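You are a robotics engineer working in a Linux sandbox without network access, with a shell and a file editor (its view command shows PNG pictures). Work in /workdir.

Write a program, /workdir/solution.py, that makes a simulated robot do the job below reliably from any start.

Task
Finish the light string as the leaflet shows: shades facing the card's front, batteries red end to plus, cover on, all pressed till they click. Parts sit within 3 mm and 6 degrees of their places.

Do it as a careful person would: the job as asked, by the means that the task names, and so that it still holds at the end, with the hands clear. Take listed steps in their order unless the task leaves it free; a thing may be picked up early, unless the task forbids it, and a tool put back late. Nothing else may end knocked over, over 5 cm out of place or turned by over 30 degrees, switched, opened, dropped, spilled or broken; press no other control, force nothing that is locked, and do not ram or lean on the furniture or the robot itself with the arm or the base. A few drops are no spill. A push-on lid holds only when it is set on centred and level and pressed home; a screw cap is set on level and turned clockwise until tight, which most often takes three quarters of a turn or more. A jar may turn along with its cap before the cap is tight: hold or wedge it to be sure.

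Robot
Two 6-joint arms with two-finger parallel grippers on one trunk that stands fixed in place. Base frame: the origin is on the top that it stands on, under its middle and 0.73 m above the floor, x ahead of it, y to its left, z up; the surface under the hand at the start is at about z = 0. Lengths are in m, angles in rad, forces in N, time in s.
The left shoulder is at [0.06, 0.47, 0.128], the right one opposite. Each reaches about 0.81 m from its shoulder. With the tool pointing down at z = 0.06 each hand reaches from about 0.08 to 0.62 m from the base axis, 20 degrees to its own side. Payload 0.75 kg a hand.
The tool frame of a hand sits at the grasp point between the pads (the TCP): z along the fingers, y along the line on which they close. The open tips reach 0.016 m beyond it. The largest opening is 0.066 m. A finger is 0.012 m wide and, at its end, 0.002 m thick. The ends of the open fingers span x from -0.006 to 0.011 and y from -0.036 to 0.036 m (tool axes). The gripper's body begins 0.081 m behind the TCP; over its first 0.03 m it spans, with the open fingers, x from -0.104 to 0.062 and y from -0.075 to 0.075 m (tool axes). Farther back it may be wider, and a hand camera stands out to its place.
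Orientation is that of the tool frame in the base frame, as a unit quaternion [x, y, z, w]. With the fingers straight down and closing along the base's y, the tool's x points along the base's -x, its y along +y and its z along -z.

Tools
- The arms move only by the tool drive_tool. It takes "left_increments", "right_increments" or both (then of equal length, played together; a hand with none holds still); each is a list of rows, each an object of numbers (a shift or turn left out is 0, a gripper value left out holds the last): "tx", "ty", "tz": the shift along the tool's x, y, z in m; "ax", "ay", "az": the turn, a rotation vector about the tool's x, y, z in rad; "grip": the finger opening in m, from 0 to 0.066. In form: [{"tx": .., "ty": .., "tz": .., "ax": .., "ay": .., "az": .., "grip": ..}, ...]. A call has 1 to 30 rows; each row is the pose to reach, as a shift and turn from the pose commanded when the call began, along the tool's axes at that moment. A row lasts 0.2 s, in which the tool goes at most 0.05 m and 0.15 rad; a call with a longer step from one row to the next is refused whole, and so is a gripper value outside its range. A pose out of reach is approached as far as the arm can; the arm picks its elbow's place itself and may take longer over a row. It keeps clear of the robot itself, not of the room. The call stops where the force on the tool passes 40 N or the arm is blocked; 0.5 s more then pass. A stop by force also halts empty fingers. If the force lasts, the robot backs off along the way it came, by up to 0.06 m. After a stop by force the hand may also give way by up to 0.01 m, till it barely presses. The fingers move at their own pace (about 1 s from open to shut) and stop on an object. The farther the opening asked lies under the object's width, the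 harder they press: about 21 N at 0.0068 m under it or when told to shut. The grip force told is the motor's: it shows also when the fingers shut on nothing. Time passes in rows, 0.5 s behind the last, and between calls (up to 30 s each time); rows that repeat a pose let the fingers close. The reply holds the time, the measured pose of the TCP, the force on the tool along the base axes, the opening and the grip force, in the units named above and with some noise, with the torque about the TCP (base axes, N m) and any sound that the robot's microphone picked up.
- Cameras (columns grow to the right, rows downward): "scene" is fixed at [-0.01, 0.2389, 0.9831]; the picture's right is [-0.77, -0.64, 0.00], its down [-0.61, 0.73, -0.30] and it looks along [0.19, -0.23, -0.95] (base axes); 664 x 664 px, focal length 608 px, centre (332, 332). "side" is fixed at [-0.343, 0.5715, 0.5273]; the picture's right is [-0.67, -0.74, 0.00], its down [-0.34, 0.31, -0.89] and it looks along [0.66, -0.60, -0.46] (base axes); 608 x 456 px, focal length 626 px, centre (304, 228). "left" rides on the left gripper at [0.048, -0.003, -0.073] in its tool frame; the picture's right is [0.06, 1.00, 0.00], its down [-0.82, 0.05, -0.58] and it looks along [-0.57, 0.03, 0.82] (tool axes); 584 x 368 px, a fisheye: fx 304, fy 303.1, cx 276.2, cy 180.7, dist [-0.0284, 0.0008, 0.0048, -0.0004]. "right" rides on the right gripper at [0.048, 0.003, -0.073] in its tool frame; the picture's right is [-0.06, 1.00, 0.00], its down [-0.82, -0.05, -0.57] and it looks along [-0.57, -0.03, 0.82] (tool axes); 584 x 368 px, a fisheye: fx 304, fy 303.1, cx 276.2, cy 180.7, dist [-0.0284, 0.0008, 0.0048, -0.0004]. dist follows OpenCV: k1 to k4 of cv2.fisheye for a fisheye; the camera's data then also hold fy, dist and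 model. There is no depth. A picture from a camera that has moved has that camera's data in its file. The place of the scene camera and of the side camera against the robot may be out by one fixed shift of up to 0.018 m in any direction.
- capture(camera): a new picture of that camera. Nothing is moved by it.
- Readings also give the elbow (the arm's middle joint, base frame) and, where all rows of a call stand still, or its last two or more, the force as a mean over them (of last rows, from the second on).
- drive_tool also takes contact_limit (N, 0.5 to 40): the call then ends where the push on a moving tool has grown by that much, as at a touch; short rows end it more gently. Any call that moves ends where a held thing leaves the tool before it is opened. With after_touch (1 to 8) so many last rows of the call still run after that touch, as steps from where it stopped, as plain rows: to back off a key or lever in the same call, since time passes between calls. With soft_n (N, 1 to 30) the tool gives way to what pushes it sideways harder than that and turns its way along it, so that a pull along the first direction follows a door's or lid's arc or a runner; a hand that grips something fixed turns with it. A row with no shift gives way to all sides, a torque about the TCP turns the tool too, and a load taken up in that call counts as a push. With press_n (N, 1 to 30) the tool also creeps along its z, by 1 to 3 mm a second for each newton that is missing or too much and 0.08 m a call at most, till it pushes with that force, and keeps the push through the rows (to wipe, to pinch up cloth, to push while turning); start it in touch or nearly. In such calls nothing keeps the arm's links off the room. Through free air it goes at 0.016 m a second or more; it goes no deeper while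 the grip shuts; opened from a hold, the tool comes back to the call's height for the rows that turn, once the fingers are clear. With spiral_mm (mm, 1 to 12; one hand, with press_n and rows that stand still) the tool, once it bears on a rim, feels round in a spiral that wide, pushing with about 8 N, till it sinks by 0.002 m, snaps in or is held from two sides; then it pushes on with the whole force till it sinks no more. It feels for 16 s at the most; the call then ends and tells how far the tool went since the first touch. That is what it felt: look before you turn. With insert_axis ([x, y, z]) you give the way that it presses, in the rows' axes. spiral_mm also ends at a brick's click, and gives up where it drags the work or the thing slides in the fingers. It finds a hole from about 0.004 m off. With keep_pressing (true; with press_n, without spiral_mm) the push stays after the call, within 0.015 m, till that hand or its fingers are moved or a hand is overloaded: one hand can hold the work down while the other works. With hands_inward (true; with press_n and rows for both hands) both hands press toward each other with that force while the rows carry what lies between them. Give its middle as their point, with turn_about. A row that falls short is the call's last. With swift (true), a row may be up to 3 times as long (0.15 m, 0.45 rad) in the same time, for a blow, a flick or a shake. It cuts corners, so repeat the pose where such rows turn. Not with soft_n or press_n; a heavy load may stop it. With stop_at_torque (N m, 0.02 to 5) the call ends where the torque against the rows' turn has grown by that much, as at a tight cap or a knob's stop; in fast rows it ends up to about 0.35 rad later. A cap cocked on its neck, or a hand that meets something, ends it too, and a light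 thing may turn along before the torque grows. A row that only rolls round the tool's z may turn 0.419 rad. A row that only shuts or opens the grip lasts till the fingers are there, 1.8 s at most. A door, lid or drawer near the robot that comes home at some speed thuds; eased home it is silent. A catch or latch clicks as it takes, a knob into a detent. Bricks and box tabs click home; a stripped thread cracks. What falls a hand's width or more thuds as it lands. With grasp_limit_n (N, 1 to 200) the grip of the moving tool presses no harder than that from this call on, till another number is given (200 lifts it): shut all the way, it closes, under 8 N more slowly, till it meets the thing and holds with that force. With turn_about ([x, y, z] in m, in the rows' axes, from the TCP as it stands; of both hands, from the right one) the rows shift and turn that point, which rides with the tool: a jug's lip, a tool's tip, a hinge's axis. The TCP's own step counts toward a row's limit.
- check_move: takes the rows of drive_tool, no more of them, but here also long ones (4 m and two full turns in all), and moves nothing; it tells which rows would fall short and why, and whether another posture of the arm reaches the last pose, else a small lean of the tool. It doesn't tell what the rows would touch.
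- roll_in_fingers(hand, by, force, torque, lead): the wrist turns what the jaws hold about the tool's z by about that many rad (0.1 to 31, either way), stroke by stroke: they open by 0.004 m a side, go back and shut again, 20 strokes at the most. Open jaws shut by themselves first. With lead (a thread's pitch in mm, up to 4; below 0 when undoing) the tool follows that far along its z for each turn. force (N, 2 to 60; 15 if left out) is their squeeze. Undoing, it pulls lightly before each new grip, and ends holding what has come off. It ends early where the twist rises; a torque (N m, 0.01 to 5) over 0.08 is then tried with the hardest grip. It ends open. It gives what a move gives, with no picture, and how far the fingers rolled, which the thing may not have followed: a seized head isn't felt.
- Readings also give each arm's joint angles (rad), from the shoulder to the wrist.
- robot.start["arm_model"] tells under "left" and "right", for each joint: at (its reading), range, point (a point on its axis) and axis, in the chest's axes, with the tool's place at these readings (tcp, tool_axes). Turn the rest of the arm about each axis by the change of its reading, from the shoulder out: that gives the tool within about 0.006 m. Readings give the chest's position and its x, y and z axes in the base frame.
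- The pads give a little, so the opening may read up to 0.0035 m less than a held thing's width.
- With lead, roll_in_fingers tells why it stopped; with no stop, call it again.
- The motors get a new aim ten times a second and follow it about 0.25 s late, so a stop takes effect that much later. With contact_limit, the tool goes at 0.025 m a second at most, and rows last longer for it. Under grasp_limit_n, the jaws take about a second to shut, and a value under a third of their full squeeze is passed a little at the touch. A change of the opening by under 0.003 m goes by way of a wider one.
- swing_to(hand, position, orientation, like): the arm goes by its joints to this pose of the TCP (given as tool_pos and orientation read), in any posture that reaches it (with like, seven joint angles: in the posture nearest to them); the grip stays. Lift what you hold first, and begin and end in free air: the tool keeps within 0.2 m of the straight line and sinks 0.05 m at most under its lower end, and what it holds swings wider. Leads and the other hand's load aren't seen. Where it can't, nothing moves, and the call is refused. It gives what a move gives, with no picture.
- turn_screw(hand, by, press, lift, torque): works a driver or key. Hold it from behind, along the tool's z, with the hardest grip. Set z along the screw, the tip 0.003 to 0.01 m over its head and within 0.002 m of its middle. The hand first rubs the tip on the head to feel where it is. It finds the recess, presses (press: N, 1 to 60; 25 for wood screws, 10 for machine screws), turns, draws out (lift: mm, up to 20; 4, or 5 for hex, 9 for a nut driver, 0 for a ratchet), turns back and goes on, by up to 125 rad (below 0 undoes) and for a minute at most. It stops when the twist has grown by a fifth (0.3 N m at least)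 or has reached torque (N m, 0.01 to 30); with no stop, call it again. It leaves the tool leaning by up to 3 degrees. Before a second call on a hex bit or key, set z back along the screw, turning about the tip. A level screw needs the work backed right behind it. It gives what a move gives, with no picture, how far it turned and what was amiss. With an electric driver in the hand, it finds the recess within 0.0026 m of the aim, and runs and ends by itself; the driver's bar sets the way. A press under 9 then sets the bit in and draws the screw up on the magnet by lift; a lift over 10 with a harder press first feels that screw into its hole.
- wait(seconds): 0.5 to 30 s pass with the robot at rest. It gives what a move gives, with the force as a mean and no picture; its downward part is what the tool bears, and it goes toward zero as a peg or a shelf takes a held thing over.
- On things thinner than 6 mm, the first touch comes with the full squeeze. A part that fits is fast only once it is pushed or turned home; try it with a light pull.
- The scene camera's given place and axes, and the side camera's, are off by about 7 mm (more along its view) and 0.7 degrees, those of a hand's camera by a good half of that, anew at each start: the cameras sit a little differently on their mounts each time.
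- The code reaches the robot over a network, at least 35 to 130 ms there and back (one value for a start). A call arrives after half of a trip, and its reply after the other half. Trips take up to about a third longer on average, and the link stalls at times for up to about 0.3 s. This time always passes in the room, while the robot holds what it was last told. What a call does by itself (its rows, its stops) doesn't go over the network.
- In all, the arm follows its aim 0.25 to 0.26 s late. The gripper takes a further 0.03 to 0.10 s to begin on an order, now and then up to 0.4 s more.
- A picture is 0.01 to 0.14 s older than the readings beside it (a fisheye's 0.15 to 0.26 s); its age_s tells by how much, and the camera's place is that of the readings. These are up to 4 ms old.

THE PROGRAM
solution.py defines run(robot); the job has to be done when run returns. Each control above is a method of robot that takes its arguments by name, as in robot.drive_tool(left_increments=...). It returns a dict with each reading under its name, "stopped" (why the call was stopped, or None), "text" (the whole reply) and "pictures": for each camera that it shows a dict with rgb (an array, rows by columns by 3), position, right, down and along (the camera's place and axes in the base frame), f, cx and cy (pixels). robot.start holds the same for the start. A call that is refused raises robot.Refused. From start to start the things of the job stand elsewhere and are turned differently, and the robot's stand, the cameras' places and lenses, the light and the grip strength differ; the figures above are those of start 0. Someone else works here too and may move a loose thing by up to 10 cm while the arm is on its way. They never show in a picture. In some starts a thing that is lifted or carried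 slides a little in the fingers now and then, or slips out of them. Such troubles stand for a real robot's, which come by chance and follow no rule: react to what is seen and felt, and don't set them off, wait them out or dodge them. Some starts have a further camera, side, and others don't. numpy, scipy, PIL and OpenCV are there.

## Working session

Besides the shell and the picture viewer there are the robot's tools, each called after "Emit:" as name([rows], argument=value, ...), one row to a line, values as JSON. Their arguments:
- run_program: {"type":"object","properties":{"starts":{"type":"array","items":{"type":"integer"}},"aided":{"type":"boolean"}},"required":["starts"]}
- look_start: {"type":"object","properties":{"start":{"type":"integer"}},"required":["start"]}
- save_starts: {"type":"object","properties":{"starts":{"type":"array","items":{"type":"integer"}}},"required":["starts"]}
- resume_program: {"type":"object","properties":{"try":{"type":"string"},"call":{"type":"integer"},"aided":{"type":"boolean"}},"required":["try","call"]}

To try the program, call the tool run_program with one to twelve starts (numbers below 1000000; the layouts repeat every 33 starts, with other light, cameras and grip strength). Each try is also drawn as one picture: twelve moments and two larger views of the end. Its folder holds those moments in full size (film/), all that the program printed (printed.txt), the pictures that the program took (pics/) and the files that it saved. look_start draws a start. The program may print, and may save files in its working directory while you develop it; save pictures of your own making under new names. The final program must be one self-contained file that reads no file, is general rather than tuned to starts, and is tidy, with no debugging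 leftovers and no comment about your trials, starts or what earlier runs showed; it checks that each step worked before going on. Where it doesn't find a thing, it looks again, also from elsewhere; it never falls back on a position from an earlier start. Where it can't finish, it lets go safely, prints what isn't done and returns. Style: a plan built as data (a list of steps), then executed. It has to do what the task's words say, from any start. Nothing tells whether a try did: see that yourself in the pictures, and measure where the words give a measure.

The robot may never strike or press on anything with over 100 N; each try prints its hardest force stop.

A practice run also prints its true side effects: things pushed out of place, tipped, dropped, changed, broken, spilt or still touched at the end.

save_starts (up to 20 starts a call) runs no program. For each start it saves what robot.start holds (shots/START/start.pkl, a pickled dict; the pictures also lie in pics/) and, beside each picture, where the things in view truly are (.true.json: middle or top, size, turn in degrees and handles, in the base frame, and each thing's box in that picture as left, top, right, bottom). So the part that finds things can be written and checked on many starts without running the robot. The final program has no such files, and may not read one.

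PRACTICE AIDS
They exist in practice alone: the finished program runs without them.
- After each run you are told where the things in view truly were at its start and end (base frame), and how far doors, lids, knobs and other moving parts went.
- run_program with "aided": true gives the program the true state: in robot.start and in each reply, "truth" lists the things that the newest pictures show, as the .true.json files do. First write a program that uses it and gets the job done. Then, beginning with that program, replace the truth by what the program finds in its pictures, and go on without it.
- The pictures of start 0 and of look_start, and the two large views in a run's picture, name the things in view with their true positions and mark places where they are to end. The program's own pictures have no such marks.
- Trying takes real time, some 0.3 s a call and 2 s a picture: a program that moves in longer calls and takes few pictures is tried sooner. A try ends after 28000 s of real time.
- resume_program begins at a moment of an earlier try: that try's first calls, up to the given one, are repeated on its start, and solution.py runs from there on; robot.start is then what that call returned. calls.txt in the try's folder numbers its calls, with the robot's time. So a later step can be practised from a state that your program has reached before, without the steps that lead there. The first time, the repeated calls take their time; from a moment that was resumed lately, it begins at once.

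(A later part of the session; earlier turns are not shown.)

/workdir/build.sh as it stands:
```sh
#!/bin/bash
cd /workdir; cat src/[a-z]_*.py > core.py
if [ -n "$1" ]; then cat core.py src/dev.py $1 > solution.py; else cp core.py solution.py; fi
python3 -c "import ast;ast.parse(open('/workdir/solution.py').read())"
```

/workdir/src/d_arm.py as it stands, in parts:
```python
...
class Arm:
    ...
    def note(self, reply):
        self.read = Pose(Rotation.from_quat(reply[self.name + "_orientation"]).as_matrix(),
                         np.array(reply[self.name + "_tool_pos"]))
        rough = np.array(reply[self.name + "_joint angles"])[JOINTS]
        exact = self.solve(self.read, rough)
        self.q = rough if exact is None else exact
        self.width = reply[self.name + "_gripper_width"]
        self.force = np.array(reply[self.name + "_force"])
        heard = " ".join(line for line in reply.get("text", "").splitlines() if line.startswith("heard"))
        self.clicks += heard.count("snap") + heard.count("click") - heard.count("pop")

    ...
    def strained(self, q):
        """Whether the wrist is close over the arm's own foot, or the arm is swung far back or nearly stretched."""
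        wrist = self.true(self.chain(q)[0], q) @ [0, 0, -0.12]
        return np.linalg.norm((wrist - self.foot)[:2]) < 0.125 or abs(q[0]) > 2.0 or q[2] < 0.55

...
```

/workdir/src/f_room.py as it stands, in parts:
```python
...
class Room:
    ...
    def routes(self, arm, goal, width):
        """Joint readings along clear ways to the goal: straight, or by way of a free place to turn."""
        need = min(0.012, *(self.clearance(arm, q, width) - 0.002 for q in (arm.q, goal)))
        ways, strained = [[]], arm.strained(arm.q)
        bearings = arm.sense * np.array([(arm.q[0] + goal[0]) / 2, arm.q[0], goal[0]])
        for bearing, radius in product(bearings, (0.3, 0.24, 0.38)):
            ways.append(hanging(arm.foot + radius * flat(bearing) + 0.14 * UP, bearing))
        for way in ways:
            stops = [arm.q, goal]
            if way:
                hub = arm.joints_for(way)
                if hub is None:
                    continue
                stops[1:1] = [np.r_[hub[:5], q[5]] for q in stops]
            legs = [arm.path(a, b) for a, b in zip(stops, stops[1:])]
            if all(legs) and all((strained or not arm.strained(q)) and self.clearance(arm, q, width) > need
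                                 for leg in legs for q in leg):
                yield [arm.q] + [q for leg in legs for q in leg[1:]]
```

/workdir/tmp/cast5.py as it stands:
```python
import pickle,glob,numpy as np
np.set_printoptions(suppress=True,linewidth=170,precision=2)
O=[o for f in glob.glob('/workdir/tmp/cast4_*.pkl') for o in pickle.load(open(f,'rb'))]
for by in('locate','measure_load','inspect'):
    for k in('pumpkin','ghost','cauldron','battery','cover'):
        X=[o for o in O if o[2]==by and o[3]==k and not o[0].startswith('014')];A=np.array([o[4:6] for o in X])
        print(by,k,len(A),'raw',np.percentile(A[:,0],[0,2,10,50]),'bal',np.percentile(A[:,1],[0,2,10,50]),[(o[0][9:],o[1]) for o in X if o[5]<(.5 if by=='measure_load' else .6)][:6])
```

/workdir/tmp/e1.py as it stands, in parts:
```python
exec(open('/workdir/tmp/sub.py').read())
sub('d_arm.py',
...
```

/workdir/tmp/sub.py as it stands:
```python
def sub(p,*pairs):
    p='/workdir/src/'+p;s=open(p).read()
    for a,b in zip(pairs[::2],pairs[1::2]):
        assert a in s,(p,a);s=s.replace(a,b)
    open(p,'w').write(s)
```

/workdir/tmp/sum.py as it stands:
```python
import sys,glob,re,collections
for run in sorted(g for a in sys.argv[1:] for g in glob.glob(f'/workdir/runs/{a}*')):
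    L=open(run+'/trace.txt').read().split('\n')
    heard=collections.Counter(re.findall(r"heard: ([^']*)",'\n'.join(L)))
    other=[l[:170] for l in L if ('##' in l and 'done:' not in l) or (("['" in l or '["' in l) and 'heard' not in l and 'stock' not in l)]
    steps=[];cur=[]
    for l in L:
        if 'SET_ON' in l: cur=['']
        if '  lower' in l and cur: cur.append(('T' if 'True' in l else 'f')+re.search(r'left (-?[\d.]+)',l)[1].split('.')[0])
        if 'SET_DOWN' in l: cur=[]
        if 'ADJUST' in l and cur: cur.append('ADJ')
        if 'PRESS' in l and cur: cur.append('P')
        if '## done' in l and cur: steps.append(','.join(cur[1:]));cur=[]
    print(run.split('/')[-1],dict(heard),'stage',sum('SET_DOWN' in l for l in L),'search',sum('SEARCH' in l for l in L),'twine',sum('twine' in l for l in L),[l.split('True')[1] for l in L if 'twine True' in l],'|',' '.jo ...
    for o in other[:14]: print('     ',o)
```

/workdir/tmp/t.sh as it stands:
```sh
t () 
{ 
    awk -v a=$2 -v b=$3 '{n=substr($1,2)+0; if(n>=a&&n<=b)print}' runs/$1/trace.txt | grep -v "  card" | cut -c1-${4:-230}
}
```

```bash
cd /workdir; sed -i 's/reply.get("text", "")/reply["text"]/' src/d_arm.py; ./build.sh exp/none.py; grep -l "heard: pop\|snap', 'stopped" runs/*/trace.txt; grep -B4 -A6 "snap', 'stopped" runs/02*/trace.txt | cut -c1-220 | head -30; rm tmp/cast4_*.pkl; (python3 tmp/cast4.py 027 028 & python3 tmp/plan.py > tmp/plan.out; wait); python3 tmp/cast5.py | grep pumpkin; cut -c1-210 tmp/plan.out
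```

```text
runs/019_start27/trace.txt
runs/019_start29/trace.txt
runs/024_start0/trace.txt
runs/026_start20/trace.txt
runs/024_start0/trace.txt-[310]    load ghost n 1 share 0.91 moved [ 1.5  2.4 -2.2  0.   0.  -0.2] at [ 5.1 -0.2 26.9]
runs/024_start0/trace.txt-[310]    card 220 [-0.   0.5 -0.3 -0.1 -0.2  0.1]
runs/024_start0/trace.txt-[314] ## fit a ghost on bulb 5: FORCED drop at [269. -25.  71.]
runs/024_start0/trace.txt-[314] RECOVER
runs/024_start0/trace.txt:[317]     ['heard: snap', 'stopped in row 3 (right hand): the held thing left the tool; the commanded pose is now the measured one']
runs/024_start0/trace.txt-[317] ## make the hands free: the right hand was stopped: stopped in row 3 (right hand): the held thing left the tool; the commanded pose is now the measured one
runs/024_start0/trace.txt-[317] RECOVER
runs/024_start0/trace.txt-[319] SEARCH ghost
runs/024_start0/trace.txt-[322] stock [('cov', 0.98, [162.0, -348.0]), ('cau', 0.98, [164.0, 310.0]), ('cau', 0.95, [326.0, 230.0]), ('bat', 0.77, [340.0, -282.0]), ('bat', 0.73, [300.0, -282.0])]
runs/024_start0/trace.txt-[325]    card 281 [ 1.3 -4.3  1.5 -0.5 -0.1 -0.5]
runs/024_start0/trace.txt-[325] stock [('cov', 0.98, [162.0, -348.0]), ('cau', 0.98, [164.0, 310.0]), ('cau', 0.95, [326.0, 230.0]), ('bat', 0.77, [340.0, -282.0]), ('bat', 0.73, [300.0, -282.0])]
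--
runs/026_start20/trace.txt-[416]    card 215 [ 0.1  1.   1.7  0.2 -0.2  0.2]
runs/026_start20/trace.txt-[420] ## fit a ghost on bulb 5: FORCED drop at [219.  27.  69.]
runs/026_start20/trace.txt-[420] RECOVER
runs/026_start20/trace.txt-[422] WITHDRAW right
runs/026_start20/trace.txt:[424]     ['heard: snap', 'stopped in row 3 (right hand): the held thing left the tool; the commanded pose is now the measured one']
runs/026_start20/trace.txt-[424] ## make the hands free: the right hand was stopped: stopped in row 3 (right hand): the held thing left the tool; the commanded pose is now the measured one
runs/026_start20/trace.txt-[424] RECOVER
runs/026_start20/trace.txt-[426] SEARCH ghost
runs/026_start20/trace.txt-[429] stock [239.  51.] cau1.00@99,179 cov1.00@169,-325 cau0.99@153,345 bat0.83@253,-229 bat0.83@291,-229 gho0.54@215,29
runs/026_start20/trace.txt-[429] STUDY left ghost [214.5  29.4   0. ] yaw 0.0
runs/026_start20/trace.txt-[432]    card 222 [ 0.2  0.4  0.9  0.4 -1.4  1.1]
locate pumpkin 126 raw [0.75 0.76 0.79 0.91] bal [0.72 0.77 0.8  0.92] []
measure_load pumpkin 107 raw [0.56 0.58 0.68 0.74] bal [0.58 0.61 0.69 0.75] []
inspect pumpkin 52 raw [0.72 0.78 0.82 0.9 ] bal [0.73 0.79 0.81 0.89] []
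0 [ 0.28 -0.01] pum | pum | gho | gho | cau | cau:l>r y0 p0 [0.12 0.  ] | bat | bat | cov:r>r y0 p-15 [ 0.34 -0.36] 1s
1 [0.28 0.04] pum | pum:r>l y330 p0 [0.12 0.04] | gho | gho | cau | cau | bat | bat | cov:r>r y0 p-25 [ 0.38 -0.36] 1s
2 [ 0.28 -0.01] pum | pum | gho | gho | cau | cau:l>r y0 p0 [0.12 0.  ] | bat | bat | cov:r>r y90 p-15 [ 0.1  -0.18] 1s
3 [ 0.28 -0.01] pum | pum | gho | gho | cau | cau:l>r y0 p0 [0.12 0.  ] | bat | bat | cov 1s
4 [0.28 0.04] pum | pum:r>l y60 p0 [0.12 0.  ] | gho | gho | cau | cau | bat | bat | cov:r>r y0 p-25 [ 0.1  -0.18] 2s
5 [ 0.28 -0.01] pum | pum | gho | gho | cau | cau:l>r y0 p0 [0.12 0.  ] | bat | bat | cov:r>r y90 p-15 [ 0.1  -0.16] 1s
6 [ 0.23 -0.01] pum | pum | gho | gho | cau | cau:l>r y0 p0 [0.1  0.06] | bat | bat | cov:r>r y0 p-15 [ 0.5  -0.36] 1s
7 [ 0.28 -0.06] pum | pum:r>r y255 p0 [ 0.14 -0.18] | gho | gho | cau | cau:l>r y0 p0 [0.12 0.  ] | bat | bat | cov 1s
8 [ 0.28 -0.01] pum | pum | gho | gho | cau | cau:l>r y0 p0 [0.12 0.  ] | bat | bat | cov:r>r y0 p-15 [ 0.1  -0.18] 1s
9 [0.23 0.04] pum | pum | gho | gho | cau | cau | bat | bat | cov:r>r y0 p-25 [ 0.36 -0.3 ] 2s
10 [ 0.28 -0.01] pum | pum | gho | gho | cau | cau:l>r y0 p0 [0.12 0.  ] | bat | bat roll-0.1 | cov 1s
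11 [ 0.28 -0.01] pum | pum | gho | gho | cau | cau:l>r y0 p0 [0.12 0.  ] | bat | bat | cov 1s
13 [ 0.28 -0.06] pum | pum | gho | gho | cau | cau:l>r y0 p0 [0.12 0.  ] | bat | bat | cov:r>r y90 p-15 [ 0.1  -0.18] 1s
14 [ 0.28 -0.01] pum | pum | gho | gho | cau | cau:l>r y0 p0 [0.12 0.  ] | bat | bat | cov 1s
15 [0.23 0.04] pum | pum | gho | gho | cau | cau | bat | bat | cov:r>r y0 p-15 [ 0.28 -0.34] 1s
16 [0.28 0.04] pum | pum:r>l y15 p0 [0.12 0.  ] | gho | gho | cau | cau | bat | bat | cov:r>r y90 p-25 [ 0.1  -0.18] 1s
17 [ 0.28 -0.06] pum | pum | gho | gho | cau | cau:l>r y0 p0 [0.12 0.  ] | bat | bat | cov 1s
18 [0.23 0.04] pum | pum | gho | gho | cau | cau | bat | bat | cov:r>r y0 p-25 [ 0.28 -0.32] 1s
19 [0.23 0.04] pum | pum | gho | gho | cau | cau | bat | bat | cov:r>r y90 p-35 [ 0.08 -0.12] 4s
20 [0.23 0.04] pum | pum | gho | gho | cau | cau | bat | bat | cov:r>r y90 p-25 [ 0.08 -0.18] 2s
21 [ 0.28 -0.01] pum | pum | gho | gho | cau | cau:l>r y0 p0 [0.12 0.  ] | bat | bat | cov 1s
22 [0.28 0.04] pum | pum:r>l y30 p0 [0.12 0.  ] | gho | gho | cau | cau | bat | bat | cov:r>r y0 p-25 [ 0.1  -0.18] 2s
23 [0.28 0.04] pum | pum:r>l y165 p0 [0.12 0.  ] | gho | gho | cau | cau | bat | bat | cov:r>r y90 p-15 [ 0.08 -0.16] 1s
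24 [ 0.28 -0.01] pum | pum | gho | gho | cau | cau:l>r y0 p0 [0.12 0.  ] | bat | bat | cov:r>r y90 p-15 [ 0.1  -0.18] 1s
25 [0.28 0.04] pum | pum:r>l y30 p0 [0.12 0.  ] | gho | gho | cau | cau | bat | bat | cov:r>r y0 p-25 [ 0.1  -0.18] 1s
26 [ 0.28 -0.01] pum | pum | gho | gho | cau | cau:l>r y0 p0 [0.12 0.  ] | bat | bat | cov 1s
27 [0.28 0.04] pum | pum:r>l y75 p0 [0.12 0.  ] | gho | gho | cau | cau | bat | bat | cov:r>r y0 p-25 [ 0.08 -0.18] 1s
28 [ 0.28 -0.01] pum | pum | gho | gho | cau | cau:l>r y0 p0 [0.12 0.  ] | bat | bat | cov 1s
29 [ 0.28 -0.01] pum | pum | gho | gho | cau | cau:l>r y0 p0 [0.12 0.  ] | bat | bat | cov:r>r y0 p-15 [ 0.1  -0.18] 1s
30 [ 0.28 -0.01] pum | pum | gho | gho | cau | cau:l>r y0 p0 [0.12 0.  ] | bat | bat | cov:r>r y90 p-15 [ 0.1  -0.18] 1s
32 [ 0.28 -0.01] pum | pum | gho | gho | cau | cau:l>r y0 p0 [0.12 0.  ] | bat | bat | cov:r>r y90 p-25 [ 0.1  -0.18] 1s
```

```bash
cd /workdir; cat > tmp/e.py <<'E'
exec(open('/workdir/tmp/sub.py').read())
sub('f_room.py','ways, strained = [[]], arm.strained(arm.q)','ways, strained = [[]], arm.strained(arm.q) or arm.strained(goal)')
E
python3 tmp/e.py; ./build.sh exp/none.py; cp -r src keep/src_029
```

```text
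(no output)
```

Emit:
run_program(starts=[2028,2029,2035,2036,2037,2038,2039,2040,2041,2042,2043,2044])

```text
start 2028: the program ran to its end; ended at 898 s after 767 calls; force stops 0; side effects: none; picture: runs/029_start2028/film.png
truly, at the start (base frame, m): pumpkin shade middle [0.031, 0.274, 0.02], turned 153.0 degrees; ghost shade middle [0.056, -0.142, 0.022], turned -145.0 degrees; cauldron shade middle [0.14, 0.344, 0.017], turned 129.0 degrees; pumpkin shade middle [0.332, -0.295, 0.02], turned -94.0 degrees; ghost shade middle [0.273, 0.317, 0.022], turned -92.0 degrees; cauldron shade middle [0.121, 0.209, 0.017], turned -85.0 degrees; battery middle [0.236, -0.238, 0.011], turned -91.0 degrees; battery middle [0.277, -0.237, 0.011], turned -90.0 degrees; battery cover middle [0.076, -0.25, 0.011], turned -110.0 degrees; light string card middle [0.225, 0.04, 0.024], turned -90.0 degrees; leaflet middle [0.436, 0.11, 0.133], turned -88.0 degrees; ball of twine middle [0.227, 0.506, 0.036], turned -93.0 degrees
truly, at the end (base frame, m): pumpkin shade middle [0.205, 0.201, 0.041], turned -89.0 degrees; ghost shade middle [0.204, 0.017, 0.041], turned -90.0 degrees; cauldron shade middle [0.204, 0.109, 0.036], turned -171.0 degrees; pumpkin shade middle [0.248, 0.062, 0.039], turned -91.0 degrees; ghost shade middle [0.249, 0.154, 0.043], turned -90.0 degrees; cauldron shade middle [0.247, -0.03, 0.034], turned -85.0 degrees; battery middle [0.24, -0.097, 0.022], turned -91.0 degrees; battery middle [0.21, -0.097, 0.022], turned -90.0 degrees; battery cover middle [0.225, -0.098, 0.034], turned -90.0 degrees; ball of twine middle [0.227, 0.506, 0.036], turned -93.0 degrees; leaflet middle [0.436, 0.11, 0.133], turned -88.0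 degrees
calls 768 pics 67 cpu 21

start 2029: the program ran to its end; ended at 759 s after 671 calls; force stops 0; side effects: none; picture: runs/029_start2029/film.png
truly, at the start (base frame, m): pumpkin shade middle [0.115, 0.281, 0.02], turned -105.0 degrees; ghost shade middle [0.174, -0.201, 0.022], turned -79.0 degrees; cauldron shade middle [0.223, 0.364, 0.017], turned -98.0 degrees; pumpkin shade middle [0.419, -0.332, 0.02], turned -111.0 degrees; ghost shade middle [0.306, 0.355, 0.022], turned -98.0 degrees; cauldron shade middle [0.213, 0.288, 0.017], turned 76.0 degrees; battery middle [0.287, -0.237, 0.011], turned -90.0 degrees; battery middle [0.327, -0.237, 0.011], turned -90.0 degrees; battery cover middle [0.17, -0.353, 0.011], turned -51.0 degrees; light string card middle [0.275, 0.04, 0.024], turned -90.0 degrees; leaflet middle [0.603, 0.024, 0.133], turned -86.0 degrees; ball of twine middle [0.256, 0.488, 0.036], turned -81.0 degrees
truly, at the end (base frame, m): pumpkin shade middle [0.256, 0.2, 0.04], turned -90.0 degrees; ghost shade middle [0.254, 0.016, 0.04], turned -91.0 degrees; cauldron shade middle [0.255, 0.108, 0.036], turned -38.0 degrees; pumpkin shade middle [0.299, 0.062, 0.039], turned -91.0 degrees; ghost shade middle [0.3, 0.154, 0.042], turned -91.0 degrees; cauldron shade middle [0.298, -0.03, 0.035], turned 75.0 degrees; battery middle [0.291, -0.098, 0.024], turned -90.0 degrees; battery middle [0.261, -0.098, 0.023], turned -91.0 degrees; battery cover middle [0.275, -0.098, 0.035], turned -91.0 degrees; ball of twine middle [0.256, 0.488, 0.036], turned -81.0 degrees
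calls 672 pics 59 cpu 19

start 2035: the program ran to its end; ended at 818 s after 696 calls; force stops 0; side effects: none; picture: runs/029_start2035/film.png
truly, at the start (base frame, m): pumpkin shade middle [0.125, 0.313, 0.02], turned 42.0 degrees; ghost shade middle [0.119, -0.175, 0.022], turned -86.0 degrees; cauldron shade middle [0.221, 0.278, 0.017], turned -87.0 degrees; pumpkin shade middle [0.287, -0.308, 0.02], turned -118.0 degrees; ghost shade middle [0.402, 0.354, 0.022], turned -29.0 degrees; cauldron shade middle [0.384, 0.277, 0.017], turned -120.0 degrees; battery middle [0.287, -0.237, 0.011], turned -90.0 degrees; battery middle [0.329, -0.233, 0.011], turned -92.0 degrees; battery cover middle [0.137, -0.317, 0.011], turned -145.0 degrees; light string card middle [0.275, 0.04, 0.024], turned -90.0 degrees; leaflet middle [0.559, -0.03, 0.133], turned -96.0 degrees; ball of twine middle [0.286, 0.501, 0.036], turned -75.0 degrees
truly, at the end (base frame, m): pumpkin shade middle [0.254, 0.2, 0.036], turned -90.0 degrees; ghost shade middle [0.253, 0.016, 0.038], turned -89.0 degrees; cauldron shade middle [0.253, 0.108, 0.033], turned -27.0 degrees; pumpkin shade middle [0.297, 0.062, 0.036], turned -90.0 degrees; ghost shade middle [0.297, 0.154, 0.038], turned -90.0 degrees; cauldron shade middle [0.297, -0.03, 0.033], turned -119.0 degrees; battery middle [0.29, -0.098, 0.022], turned -90.0 degrees; battery middle [0.26, -0.098, 0.022], turned -90.0 degrees; battery cover middle [0.275, -0.098, 0.034], turned -90.0 degrees; ball of twine middle [0.286, 0.501, 0.036], turned -75.0 degrees
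calls 697 pics 64 cpu 22

start 2036: the program ran to its end; ended at 1036 s after 788 calls; force stops 0; side effects: none; picture: runs/029_start2036/film.png
truly, at the start (base frame, m): pumpkin shade middle [0.115, 0.24, 0.02], turned -52.0 degrees; ghost shade middle [0.143, -0.199, 0.022], turned -96.0 degrees; cauldron shade middle [0.201, 0.286, 0.017], turned -122.0 degrees; pumpkin shade middle [0.409, -0.275, 0.02], turned 111.0 degrees; ghost shade middle [0.31, 0.399, 0.022], turned -34.0 degrees; cauldron shade middle [0.328, 0.28, 0.017], turned 20.0 degrees; battery middle [0.285, -0.231, 0.011], turned -87.0 degrees; battery middle [0.327, -0.237, 0.011], turned -90.0 degrees; battery cover middle [0.209, -0.329, 0.011], turned -57.0 degrees; light string card middle [0.275, 0.04, 0.024], turned -90.0 degrees; leaflet middle [0.541, 0.028, 0.133], turned -94.0 degrees; ball of twine middle [0.27, 0.499, 0.036], turned -98.0 degrees
truly, at the end (base frame, m): pumpkin shade middle [0.253, 0.2, 0.036], turned -90.0 degrees; ghost shade middle [0.253, 0.016, 0.038], turned -89.0 degrees; cauldron shade middle [0.253, 0.108, 0.033], turned -121.0 degrees; pumpkin shade middle [0.297, 0.062, 0.036], turned -89.0 degrees; ghost shade middle [0.297, 0.154, 0.038], turned -89.0 degrees; cauldron shade middle [0.297, -0.03, 0.033], turned 64.0 degrees; battery middle [0.29, -0.098, 0.021], turned -89.0 degrees; battery cover middle [0.274, -0.098, 0.034], turned -90.0 degrees; ball of twine middle [0.27, 0.499, 0.036], turned -98.0 degrees
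[102] fit a pumpkin on bulb 4: the right hand was stopped: stopped in row 1 (right hand): the held thing left the tool; the commanded pose is now the measured one
calls 789 pics 80 cpu 98

start 2037: the program ran to its end; ended at 738 s after 634 calls; force stops 0; side effects: none; picture: runs/029_start2037/film.png
truly, at the start (base frame, m): pumpkin shade middle [0.125, 0.248, 0.02], turned -47.0 degrees; ghost shade middle [0.159, -0.284, 0.022], turned 28.0 degrees; cauldron shade middle [0.162, 0.326, 0.017], turned -90.0 degrees; pumpkin shade middle [0.259, -0.383, 0.02], turned -145.0 degrees; ghost shade middle [0.34, 0.247, 0.022], turned -57.0 degrees; cauldron shade middle [0.232, 0.237, 0.017], turned -10.0 degrees; battery middle [0.284, -0.296, 0.011], turned -85.0 degrees; battery middle [0.327, -0.287, 0.011], turned -90.0 degrees; battery cover middle [0.174, -0.372, 0.011], turned -74.0 degrees; light string card middle [0.275, -0.01, 0.024], turned -90.0 degrees; leaflet middle [0.563, -0.141, 0.133], turned -77.0 degrees; ball of twine middle [0.251, 0.439, 0.036], turned -127.0 degrees
truly, at the end (base frame, m): pumpkin shade middle [0.253, 0.151, 0.036], turned -90.0 degrees; ghost shade middle [0.253, -0.033, 0.038], turned -90.0 degrees; cauldron shade middle [0.253, 0.059, 0.033], turned -32.0 degrees; pumpkin shade middle [0.297, 0.013, 0.036], turned -89.0 degrees; ghost shade middle [0.297, 0.105, 0.038], turned -90.0 degrees; cauldron shade middle [0.297, -0.079, 0.033], turned -11.0 degrees; battery middle [0.29, -0.147, 0.022], turned -91.0 degrees; battery middle [0.26, -0.147, 0.022], turned -90.0 degrees; battery cover middle [0.275, -0.147, 0.034], turned 90.0 degrees; ball of twine middle [0.251, 0.439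, 0.036], turned -127.0 degrees; leaflet middle [0.563, -0.141, 0.133], turned -77.0 degrees
calls 635 pics 61 cpu 19

start 2038: the program ran to its end; ended at 955 s after 809 calls; force stops 0; side effects: none; picture: runs/029_start2038/film.png
truly, at the start (base frame, m): pumpkin shade middle [0.12, 0.279, 0.02], turned -58.0 degrees; ghost shade middle [0.094, -0.162, 0.022], turned 160.0 degrees; cauldron shade middle [0.147, 0.347, 0.017], turned -78.0 degrees; pumpkin shade middle [0.42, -0.29, 0.02], turned -118.0 degrees; ghost shade middle [0.343, 0.412, 0.022], turned -79.0 degrees; cauldron shade middle [0.264, 0.294, 0.017], turned -116.0 degrees; battery middle [0.287, -0.237, 0.011], turned -90.0 degrees; battery middle [0.327, -0.237, 0.011], turned -90.0 degrees; battery cover middle [0.153, -0.335, 0.011], turned -139.0 degrees; ball of twine middle [0.279, 0.502, 0.036], turned -95.0 degrees; leaflet middle [0.524, 0.071, 0.133], turned -92.0 degrees; light string card middle [0.275, 0.04, 0.024], turned -90.0 degrees
truly, at the end (base frame, m): pumpkin shade middle [0.253, 0.2, 0.036], turned -90.0 degrees; ghost shade middle [0.252, 0.016, 0.038], turned -89.0 degrees; cauldron shade middle [0.253, 0.108, 0.033], turned -19.0 degrees; pumpkin shade middle [0.297, 0.062, 0.036], turned -90.0 degrees; ghost shade middle [0.297, 0.154, 0.038], turned -90.0 degrees; cauldron shade middle [0.296, -0.03, 0.033], turned -118.0 degrees; battery middle [0.289, -0.098, 0.022], turned -90.0 degrees; battery middle [0.259, -0.098, 0.022], turned -91.0 degrees; battery cover middle [0.274, -0.098, 0.034], turned -91.0 degrees; ball of twine middle [0.279, 0.502, 0.036], turned -95.0 degrees
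calls 810 pics 65 cpu 20

start 2039: the program ran to its end; ended at 735 s after 668 calls; force stops 0; side effects: none; picture: runs/029_start2039/film.png
truly, at the start (base frame, m): pumpkin shade middle [0.174, 0.155, 0.02], turned -91.0 degrees; ghost shade middle [0.108, -0.19, 0.022], turned -89.0 degrees; cauldron shade middle [0.165, 0.315, 0.017], turned -63.0 degrees; pumpkin shade middle [0.383, -0.244, 0.02], turned -137.0 degrees; ghost shade middle [0.392, 0.263, 0.022], turned 88.0 degrees; cauldron shade middle [0.182, 0.23, 0.017], turned -104.0 degrees; battery middle [0.287, -0.287, 0.011], turned -90.0 degrees; battery middle [0.327, -0.287, 0.011], turned -90.0 degrees; battery cover middle [0.195, -0.402, 0.011], turned -76.0 degrees; light string card middle [0.275, -0.01, 0.024], turned -90.0 degrees; leaflet middle [0.581, 0.127, 0.133], turned -102.0 degrees; ball of twine middle [0.225, 0.445, 0.036], turned -81.0 degrees
truly, at the end (base frame, m): pumpkin shade middle [0.254, 0.15, 0.036], turned -89.0 degrees; ghost shade middle [0.254, -0.034, 0.038], turned -90.0 degrees; cauldron shade middle [0.254, 0.058, 0.033], turned -3.0 degrees; pumpkin shade middle [0.298, 0.012, 0.036], turned -90.0 degrees; ghost shade middle [0.298, 0.104, 0.038], turned -90.0 degrees; cauldron shade middle [0.298, -0.08, 0.033], turned -103.0 degrees; battery middle [0.291, -0.148, 0.021], turned -91.0 degrees; battery middle [0.261, -0.148, 0.022], turned -90.0 degrees; battery cover middle [0.276, -0.148, 0.034], turned -90.0 degrees; ball of twine middle [0.225, 0.445, 0.036], turned -81.0 degrees; leaflet middle [0.581, 0.127, 0.133], turned -102.0 degrees
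calls 669 pics 61 cpu 20

start 2040: the program ran to its end; ended at 745 s after 651 calls; force stops 0; side effects: none; picture: runs/029_start2040/film.png
truly, at the start (base frame, m): pumpkin shade middle [0.099, 0.209, 0.02], turned -92.0 degrees; ghost shade middle [0.131, -0.128, 0.022], turned -135.0 degrees; cauldron shade middle [0.166, 0.372, 0.017], turned -126.0 degrees; pumpkin shade middle [0.231, -0.266, 0.02], turned -168.0 degrees; ghost shade middle [0.275, 0.3, 0.022], turned 143.0 degrees; cauldron shade middle [0.385, 0.275, 0.017], turned -105.0 degrees; battery middle [0.287, -0.246, 0.011], turned -87.0 degrees; battery middle [0.327, -0.237, 0.011], turned -90.0 degrees; battery cover middle [0.117, -0.319, 0.011], turned -99.0 degrees; light string card middle [0.275, 0.04, 0.024], turned -90.0 degrees; leaflet middle [0.568, -0.025, 0.133], turned -104.0 degrees; ball of twine middle [0.271, 0.479, 0.036], turned -110.0 degrees
truly, at the end (base frame, m): pumpkin shade middle [0.253, 0.2, 0.036], turned -90.0 degrees; ghost shade middle [0.253, 0.016, 0.038], turned -90.0 degrees; cauldron shade middle [0.253, 0.108, 0.033], turned -80.0 degrees; pumpkin shade middle [0.297, 0.062, 0.036], turned -91.0 degrees; ghost shade middle [0.297, 0.154, 0.038], turned -90.0 degrees; cauldron shade middle [0.297, -0.03, 0.033], turned -103.0 degrees; battery middle [0.291, -0.098, 0.022], turned -90.0 degrees; battery middle [0.261, -0.098, 0.022], turned -90.0 degrees; battery cover middle [0.276, -0.098, 0.034], turned 89.0 degrees; ball of twine middle [0.271, 0.479, 0.036], turned -110.0 degrees
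calls 652 pics 60 cpu 19

start 2041: the program ran to its end; ended at 878 s after 745 calls; force stops 0; side effects: none; picture: runs/029_start2041/film.png
truly, at the start (base frame, m): pumpkin shade middle [0.095, 0.216, 0.02], turned 41.0 degrees; ghost shade middle [0.137, -0.212, 0.022], turned -91.0 degrees; cauldron shade middle [0.151, 0.292, 0.017], turned -122.0 degrees; pumpkin shade middle [0.278, -0.412, 0.02], turned -102.0 degrees; ghost shade middle [0.241, 0.325, 0.022], turned -35.0 degrees; cauldron shade middle [0.367, 0.241, 0.017], turned -137.0 degrees; battery middle [0.287, -0.287, 0.011], turned -90.0 degrees; battery middle [0.327, -0.287, 0.011], turned -90.0 degrees; battery cover middle [0.196, -0.385, 0.011], turned -92.0 degrees; leaflet middle [0.522, -0.137, 0.133], turned -71.0 degrees; light string card middle [0.275, -0.01, 0.024], turned -90.0 degrees; ball of twine middle [0.29, 0.426, 0.036], turned -84.0 degrees
truly, at the end (base frame, m): pumpkin shade middle [0.254, 0.15, 0.036], turned -89.0 degrees; ghost shade middle [0.254, -0.034, 0.038], turned -90.0 degrees; cauldron shade middle [0.254, 0.058, 0.033], turned -61.0 degrees; pumpkin shade middle [0.298, 0.012, 0.036], turned -89.0 degrees; ghost shade middle [0.298, 0.104, 0.038], turned -91.0 degrees; cauldron shade middle [0.298, -0.08, 0.033], turned -136.0 degrees; battery middle [0.291, -0.148, 0.021], turned -91.0 degrees; battery middle [0.261, -0.148, 0.021], turned -90.0 degrees; battery cover middle [0.276, -0.148, 0.034], turned 90.0 degrees; ball of twine middle [0.29, 0.426, 0.036], turned -84.0 degrees; leaflet middle [0.522, -0.137, 0.133], turned -71.0 degrees
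[111] fit a pumpkin on bulb 4: the right hand was stopped: out of reach
calls 746 pics 78 cpu 26

start 2042: the program ran to its end; ended at 1653 s after 1583 calls; force stops 0; side effects: none; picture: runs/029_start2042/film.png
truly, at the start (base frame, m): pumpkin shade middle [0.159, 0.231, 0.02], turned -69.0 degrees; ghost shade middle [0.154, -0.227, 0.022], turned -135.0 degrees; cauldron shade middle [0.197, 0.3, 0.017], turned -79.0 degrees; pumpkin shade middle [0.272, -0.387, 0.02], turned -90.0 degrees; ghost shade middle [0.256, 0.293, 0.022], turned -77.0 degrees; cauldron shade middle [0.319, 0.248, 0.017], turned -87.0 degrees; battery middle [0.287, -0.287, 0.011], turned -90.0 degrees; battery middle [0.329, -0.296, 0.011], turned -88.0 degrees; battery cover middle [0.106, -0.331, 0.011], turned -92.0 degrees; leaflet middle [0.534, 0.079, 0.133], turned -100.0 degrees; light string card middle [0.275, -0.01, 0.024], turned -90.0 degrees; ball of twine middle [0.212, 0.409, 0.036], turned -108.0 degrees
truly, at the end (base frame, m): pumpkin shade middle [0.253, 0.15, 0.036], turned -90.0 degrees; ghost shade middle [0.253, -0.034, 0.038], turned -90.0 degrees; cauldron shade middle [0.253, 0.058, 0.033], turned -79.0 degrees; pumpkin shade middle [0.297, 0.012, 0.036], turned -90.0 degrees; ghost shade middle [0.297, 0.104, 0.038], turned -90.0 degrees; cauldron shade middle [0.297, -0.08, 0.033], turned -88.0 degrees; battery middle [0.29, -0.148, 0.021], turned -90.0 degrees; battery middle [0.329, -0.296, 0.011], turned -88.0 degrees; battery cover middle [0.106, -0.331, 0.011], turned -92.0 degrees; ball of twine middle [0.212, 0.409, 0.036], turned -108.0 degrees
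[662] fit the front battery: the battery could not be taken up
[893] fit the front battery: the battery could not be taken up
[1122] fit the front battery: the battery could not be taken up
[1341] fit the front battery: the battery could not be taken up
[1563] fit the front battery: the battery could not be taken up
[1583] NOT DONE: fit the front battery
[1583] NOT DONE: fit the cover
calls 1584 pics 163 cpu 56

start 2043: the program ran to its end; ended at 717 s after 628 calls; force stops 0; side effects: none; picture: runs/029_start2043/film.png
truly, at the start (base frame, m): pumpkin shade middle [0.173, 0.252, 0.02], turned -10.0 degrees; ghost shade middle [0.135, -0.188, 0.022], turned -85.0 degrees; cauldron shade middle [0.161, 0.321, 0.017], turned -74.0 degrees; pumpkin shade middle [0.428, -0.294, 0.02], turned -113.0 degrees; ghost shade middle [0.378, 0.233, 0.022], turned -44.0 degrees; cauldron shade middle [0.274, 0.263, 0.017], turned -92.0 degrees; battery middle [0.287, -0.294, 0.011], turned -88.0 degrees; battery middle [0.327, -0.287, 0.011], turned -90.0 degrees; battery cover middle [0.103, -0.307, 0.011], turned -37.0 degrees; light string card middle [0.275, -0.01, 0.024], turned -90.0 degrees; leaflet middle [0.54, -0.025, 0.133], turned -89.0 degrees; ball of twine middle [0.213, 0.409, 0.036], turned -73.0 degrees
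truly, at the end (base frame, m): pumpkin shade middle [0.253, 0.15, 0.036], turned -89.0 degrees; ghost shade middle [0.253, -0.034, 0.038], turned -89.0 degrees; cauldron shade middle [0.253, 0.058, 0.033], turned -13.0 degrees; pumpkin shade middle [0.297, 0.012, 0.036], turned -91.0 degrees; ghost shade middle [0.297, 0.104, 0.038], turned -90.0 degrees; cauldron shade middle [0.297, -0.08, 0.033], turned -90.0 degrees; battery middle [0.29, -0.148, 0.022], turned -90.0 degrees; battery middle [0.26, -0.148, 0.021], turned -90.0 degrees; battery cover middle [0.275, -0.148, 0.034], turned 90.0 degrees; ball of twine middle [0.213, 0.409, 0.036], turned -73.0 degrees
calls 629 pics 58 cpu 18

start 2044: the program ran to its end; ended at 745 s after 622 calls; force stops 0; side effects: none; picture: runs/029_start2044/film.png
truly, at the start (base frame, m): pumpkin shade middle [0.067, 0.222, 0.02], turned -47.0 degrees; ghost shade middle [0.092, -0.122, 0.022], turned 38.0 degrees; cauldron shade middle [0.072, 0.309, 0.017], turned -156.0 degrees; pumpkin shade middle [0.147, -0.363, 0.02], turned -106.0 degrees; ghost shade middle [0.205, 0.339, 0.022], turned -76.0 degrees; cauldron shade middle [0.344, 0.29, 0.017], turned -66.0 degrees; battery middle [0.237, -0.237, 0.011], turned -90.0 degrees; battery middle [0.28, -0.241, 0.011], turned -90.0 degrees; battery cover middle [0.098, -0.213, 0.011], turned -96.0 degrees; ball of twine middle [0.237, 0.476, 0.036], turned -71.0 degrees; leaflet middle [0.511, 0.114, 0.133], turned -96.0 degrees; light string card middle [0.225, 0.04, 0.024], turned -90.0 degrees
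truly, at the end (base frame, m): pumpkin shade middle [0.203, 0.2, 0.036], turned -90.0 degrees; ghost shade middle [0.203, 0.016, 0.038], turned -90.0 degrees; cauldron shade middle [0.203, 0.108, 0.033], turned -66.0 degrees; pumpkin shade middle [0.247, 0.062, 0.036], turned -90.0 degrees; ghost shade middle [0.247, 0.154, 0.038], turned -91.0 degrees; cauldron shade middle [0.247, -0.03, 0.033], turned -66.0 degrees; battery middle [0.24, -0.098, 0.021], turned -90.0 degrees; battery middle [0.21, -0.098, 0.021], turned -90.0 degrees; battery cover middle [0.224, -0.098, 0.034], turned 90.0 degrees; ball of twine middle [0.237, 0.476, 0.036], turned -71.0 degrees; leaflet middle [0.511, 0.114, 0.133], turned -96.0 degrees
calls 623 pics 60 cpu 21
```

```bash
cd /workdir; python3 tmp/sum.py 029 | cut -c1-200; . tmp/t.sh; grep "  card" runs/029_start2028/trace.txt | awk '{printf "%s ", $0; if (NR%2==0) print ""}' | cut -c1-170 | head -22; grep -n "INSPECT\|let go" runs/029_start2028/trace.txt runs/029_start2029/trace.txt | cut -c1-130
```

```text
029_start2028 {'snap': 9} stage 1 search 0 twine 3 [' [231.8 498.3   0. ]'] | T0 T0 f13,f15,T1 T0 f12,f12,f12,T-0 T-0 f3,P,T-1 f9,f3,P,T-0 f5,f5,T-0
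029_start2029 {'snap': 9} stage 2 search 0 twine 1 [' [272.5 466.7   0. ]'] | T0 T0 T1 T1 T0 T0 f4,P,T1 f10,f1,P,T-2 T-0
029_start2035 {'snap': 9} stage 3 search 0 twine 1 [' [283.4 512.8   0. ]'] | T0 T0 T0 T0 T0 T0 f2,P,T-0 f4,P,T0 f7,T-0
029_start2036 {'snap': 9} stage 6 search 1 twine 1 [' [273.7 497.5   0. ]'] | T0 T0 T1 T0 T-0 T0 f4,P,T-0 f4,P,T0 T1
      [102]     ['stopped in row 1 (right hand): the held thing left the tool; the commanded pose is now the measured one']
      [102] ## fit a pumpkin on bulb 4: the right hand was stopped: stopped in row 1 (right hand): the held thing left the tool; the commanded pose is now the measured one
029_start2037 {'snap': 9} stage 2 search 0 twine 1 [' [247.3 439.3   0. ]'] | T0 T0 T0 T2 T-0 T1 f3,P,T0 f3,P,T0 f7,f7,T0
029_start2038 {'snap': 9} stage 2 search 0 twine 1 [' [285.1 484.7   0. ]'] | f12,f12,f12,T-0 T0 T1 T0 f12,f12,f13,T0 T0 f4,P,T0 f3,P,T-0 f6,f6,T-0
029_start2039 {'snap': 9} stage 2 search 0 twine 1 [' [234.4 451.7   0. ]'] | T0 T0 T1 T1 T0 T1 f11,f3,P,T-0 f10,f3,P,T0 f7,T0
029_start2040 {'snap': 9} stage 2 search 0 twine 1 [' [263.7 485.5   0. ]'] | T0 T0 T1 T1 T-0 T0 f3,P,T-0 f3,P,T-0 f5,f6,T-0
029_start2041 {'snap': 9} stage 3 search 0 twine 1 [' [272.3 434.4   0. ]'] | T-0 T0 T0 T0 T-0 T-0 f3,P,T-0 f3,P,T-0 T-0
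      [111]     ["right hand out of reach, approached as far as the arm can: row 2 (row 2: the arm would meet the robot's body; short by 0.003 m and 0.0 rad)"]
      [111] ## fit a pumpkin on bulb 4: the right hand was stopped: out of reach
029_start2042 {'snap': 7} stage 1 search 0 twine 1 [' [217.7 408.7   0. ]'] | T0 T-0 T0 T1 T-0 T0 f3,P,T-0
      [662] ## fit the front battery: the battery could not be taken up
      [893] ## fit the front battery: the battery could not be taken up
      [1122] ## fit the front battery: the battery could not be taken up
      [1341] ## fit the front battery: the battery could not be taken up
      [1563] ## fit the front battery: the battery could not be taken up
      [1583] ## NOT DONE: fit the front battery
      [1583] ## NOT DONE: fit the cover
029_start2043 {'snap': 9} stage 2 search 0 twine 1 [' [201.9 421.6   0. ]'] | T0 T0 T0 T0 T-0 T-0 f3,P,T0 f1,P,T-0 T-0
029_start2044 {'snap': 9} stage 1 search 0 twine 1 [' [235.5 460.1   0. ]'] | T0 T0 T0 T0 T-0 f12,T0 f11,f3,P,T-0 f4,P,T-0 T0
[3]    card 557 [  6.3 -11.4   2.3  -6.1 -11.9 -17.7] [6]    card 280 [16.6 21.9  7.1  3.3 -9.   3.2] 
[9]    card 320 [-2.1  3.4 -1.   1.1  0.3  0.6] [14]    card 325 [-15.9  43.2  -4.6   8.7   4.7   2.8] 
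[17]    card 359 [-2.   0.5  2.2  1.2  0.1  0.3] [22]    card 5 [-4.9 -3.3 -1.   1.  -1.3 -1.6] 
[27]    card 69 [-13.2   0.5   2.4   3.    1.4   3.6] [31]    card 67 [-1.9  5.6  3.9 -3.9 -0.1  0.6] 
[35]    card 0 [0. 0. 0. 0. 0. 0.] [39]    card 101 [-5.3  7.6 -6.1  0.5  3.2  1.3] 
[43]    card 80 [-1.9 -4.7  1.6  1.3 -1.4 -1.8] [58]    card 244 [-2.2  1.2 -1.7  0.8 -0.5  0.4] 
[61]    card 174 [ 0.6  0.5 -0.1  0.3 -0.   0.3] [85]    card 182 [ 5.1 -2.9  1.6 -0.7 -0.2 -1.1] 
[90]    card 68 [-0.7 -2.3  1.   0.3 -0.2 -0.1] [94]    card 0 [0. 0. 0. 0. 0. 0.] 
[108]    card 233 [-1.5  3.2  1.   0.8 -0.6  0.2] [111]    card 157 [ 0.2  0.2  0.3 -0.   0.  -0.5] 
[136]    card 284 [-0.7  2.2 -1.2  0.9  0.8  0.7] [141]    card 84 [ 3.4  2.5 -2.1  0.5 -0.5  1.3] 
[145]    card 75 [-2.9  2.1 -0.5  0.8  0.4  0.5] [162]    card 178 [-0.9 -5.  -0.7 -0.2  0.3  0.5] 
[170]    card 144 [ 0.2  0.3 -0.7  0.2  0.1  0. ] [190]    card 132 [-13.    4.1  13.6  -3.5   0.6  -4.2] 
[213]    card 138 [-6.6  2.8  6.  -1.2  0.3 -1.6] [241]    card 219 [-0.9  2.8  2.4 -0.  -0.6 -1.5] 
[247]    card 94 [-14.8   1.   10.4  -0.1  -1.3  -0.4] [250]    card 94 [-7.4  6.1 -0.4  0.8  0.5  1. ] 
[254]    card 53 [-1.8  4.2  2.3  0.4  0.   1.5] [267]    card 145 [-10.6   6.7   4.8  -0.4   0.9  -2.5] 
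[275]    card 229 [-1.9  1.6  1.9 -0.1  0.2 -0.1] [303]    card 139 [-0.2 -0.1  1.3 -0.2  0.4 -0.2] 
[310]    card 10 [ 2.5  6.2 -2.7 -3.5  0.  -3.2] [314]    card 190 [-17.4   4.1   0.7  -4.8  -0.   -6.5] 
[327]    card 94 [-4.9  3.8  3.7 -0.8  0.4 -2.1] [331]    card 137 [-2.  -0.4  1.5 -0.  -0.2 -0.4] 
[350]    card 137 [-2.1  2.7  1.1  0.5  0.  -0. ] [373]    card 136 [-1.1  1.4 -0.1  0.3  0.   0. ] 
[398]    card 139 [-3.7  3.4  0.9  0.1  0.5  0.1] [426]    card 152 [-1.1  2.3 -2.2  0.5  0.9  0. ] 
[429]    card 81 [ 3.5 -1.8  2.1 -2.1 -1.7 -1.1] [433]    card 88 [-0.6 -0.9  1.2 -0.2 -0.4 -1.5] 
[446]    card 176 [ 0.4  0.4  0.2  1.2 -0.2  1. ] [455]    card 99 [-0.1  3.4  0.9  0.8 -0.1  0.3] 
runs/029_start2028/trace.txt:41:[82]   let go [204.3 188.7  16.3] yaw 1.0
runs/029_start2028/trace.txt:45:[85] INSPECT [ 0.   0.  32.6 -1.2  0.   1.3]
runs/029_start2028/trace.txt:66:[133]   let go [247.4  50.2  16.1] yaw -0.3
runs/029_start2028/trace.txt:70:[136] INSPECT [ 0.   0.  -3.5 -0.9 -0.   0.5]
runs/029_start2028/trace.txt:99:[238]   let go [247.9 143.5  17.7] yaw -0.3
runs/029_start2028/trace.txt:103:[241] INSPECT [ 0.   0.  -1.1 -1.4 -0.1  1.3]
runs/029_start2028/trace.txt:127:[300]   let go [204.    4.6  16.6] yaw -0.2
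runs/029_start2028/trace.txt:131:[303] INSPECT [ 0.   0.  -8.7 -1.4 -0.   0.5]
runs/029_start2028/trace.txt:158:[423]   let go [204.1  97.7  15.4] yaw -0.8
runs/029_start2028/trace.txt:161:[426] INSPECT [ 0.   0.   0.  -0.8 -0.2  0.8]
runs/029_start2028/trace.txt:179:[481]   let go [246.9 -41.1  15.9] yaw 0.1
runs/029_start2028/trace.txt:182:[484] INSPECT [ 0.   0.   0.  -1.1 -0.4  0.4]
runs/029_start2028/trace.txt:199:[529]   let go [ 240.9 -110.    19.3] yaw -0.1
runs/029_start2028/trace.txt:206:[556] INSPECT [ 0.   0.   1.5 -0.3 -0.9 -2.1]
runs/029_start2028/trace.txt:226:[622]   let go [ 211.8 -108.8   17.8] yaw -0.0
runs/029_start2028/trace.txt:233:[652] INSPECT [ 0.   0.  -1.7  0.2 -0.8 -1.6]
runs/029_start2028/trace.txt:248:[690]   let go [ 260.2 -339.3   -1.1] yaw 0.2
runs/029_start2028/trace.txt:268:[762]   let go [ 226.  -110.5   22.5] yaw -0.3
runs/029_start2028/trace.txt:271:[765] INSPECT [ 0.   0.  -0.7 -0.   0.1 -0. ]
runs/029_start2029/trace.txt:31:[65]   let go [269.1 179.2  15.8] yaw -0.3
runs/029_start2029/trace.txt:35:[68] INSPECT [ 0.   0.   8.5 -1.3 -0.   1.3]
runs/029_start2029/trace.txt:52:[107]   let go [139.9 -20.   -0.8] yaw -1.2
runs/029_start2029/trace.txt:68:[165]   let go [312.2  41.4  16.1] yaw -0.8
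runs/029_start2029/trace.txt:72:[168] INSPECT [  0.    0.  -14.   -1.   -0.2   0.8]
runs/029_start2029/trace.txt:93:[220]   let go [312.  133.5  17.2] yaw 0.1
runs/029_start2029/trace.txt:97:[223] INSPECT [ 0.   0.   1.1 -1.5 -0.1  0.5]
runs/029_start2029/trace.txt:118:[277]   let go [267.8  -3.   21.1] yaw -0.2
runs/029_start2029/trace.txt:122:[280] INSPECT [  0.    0.  -10.5  -2.3   0.6   1.8]
runs/029_start2029/trace.txt:146:[346]   let go [267.6  86.8  16.7] yaw 0.5
runs/029_start2029/trace.txt:149:[349] INSPECT [ 0.   0.   0.  -0.6 -0.2 -0.2]
runs/029_start2029/trace.txt:167:[405]   let go [312.4 -50.8  17.4] yaw -0.6
runs/029_start2029/trace.txt:170:[408] INSPECT [ 0.   0.   0.  -0.4 -0.5  0.4]
runs/029_start2029/trace.txt:187:[459]   let go [ 304.3 -117.6   20.3] yaw -0.1
runs/029_start2029/trace.txt:194:[490] INSPECT [ 0.   0.   6.4 -0.3 -0.6 -0.2]
runs/029_start2029/trace.txt:214:[560]   let go [ 274.4 -116.9   16.8] yaw -0.4
runs/029_start2029/trace.txt:221:[586] INSPECT [ 0.   0.  -3.2  0.1 -1.  -1.8]
runs/029_start2029/trace.txt:236:[623]   let go [ 335.5 -360.1   -4.4] yaw 0.0
runs/029_start2029/trace.txt:250:[666]   let go [ 290.5 -117.5   22. ] yaw -0.3
runs/029_start2029/trace.txt:253:[669] INSPECT [ 0.   0.  -3.7 -0.1  0.2 -0.2]
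```

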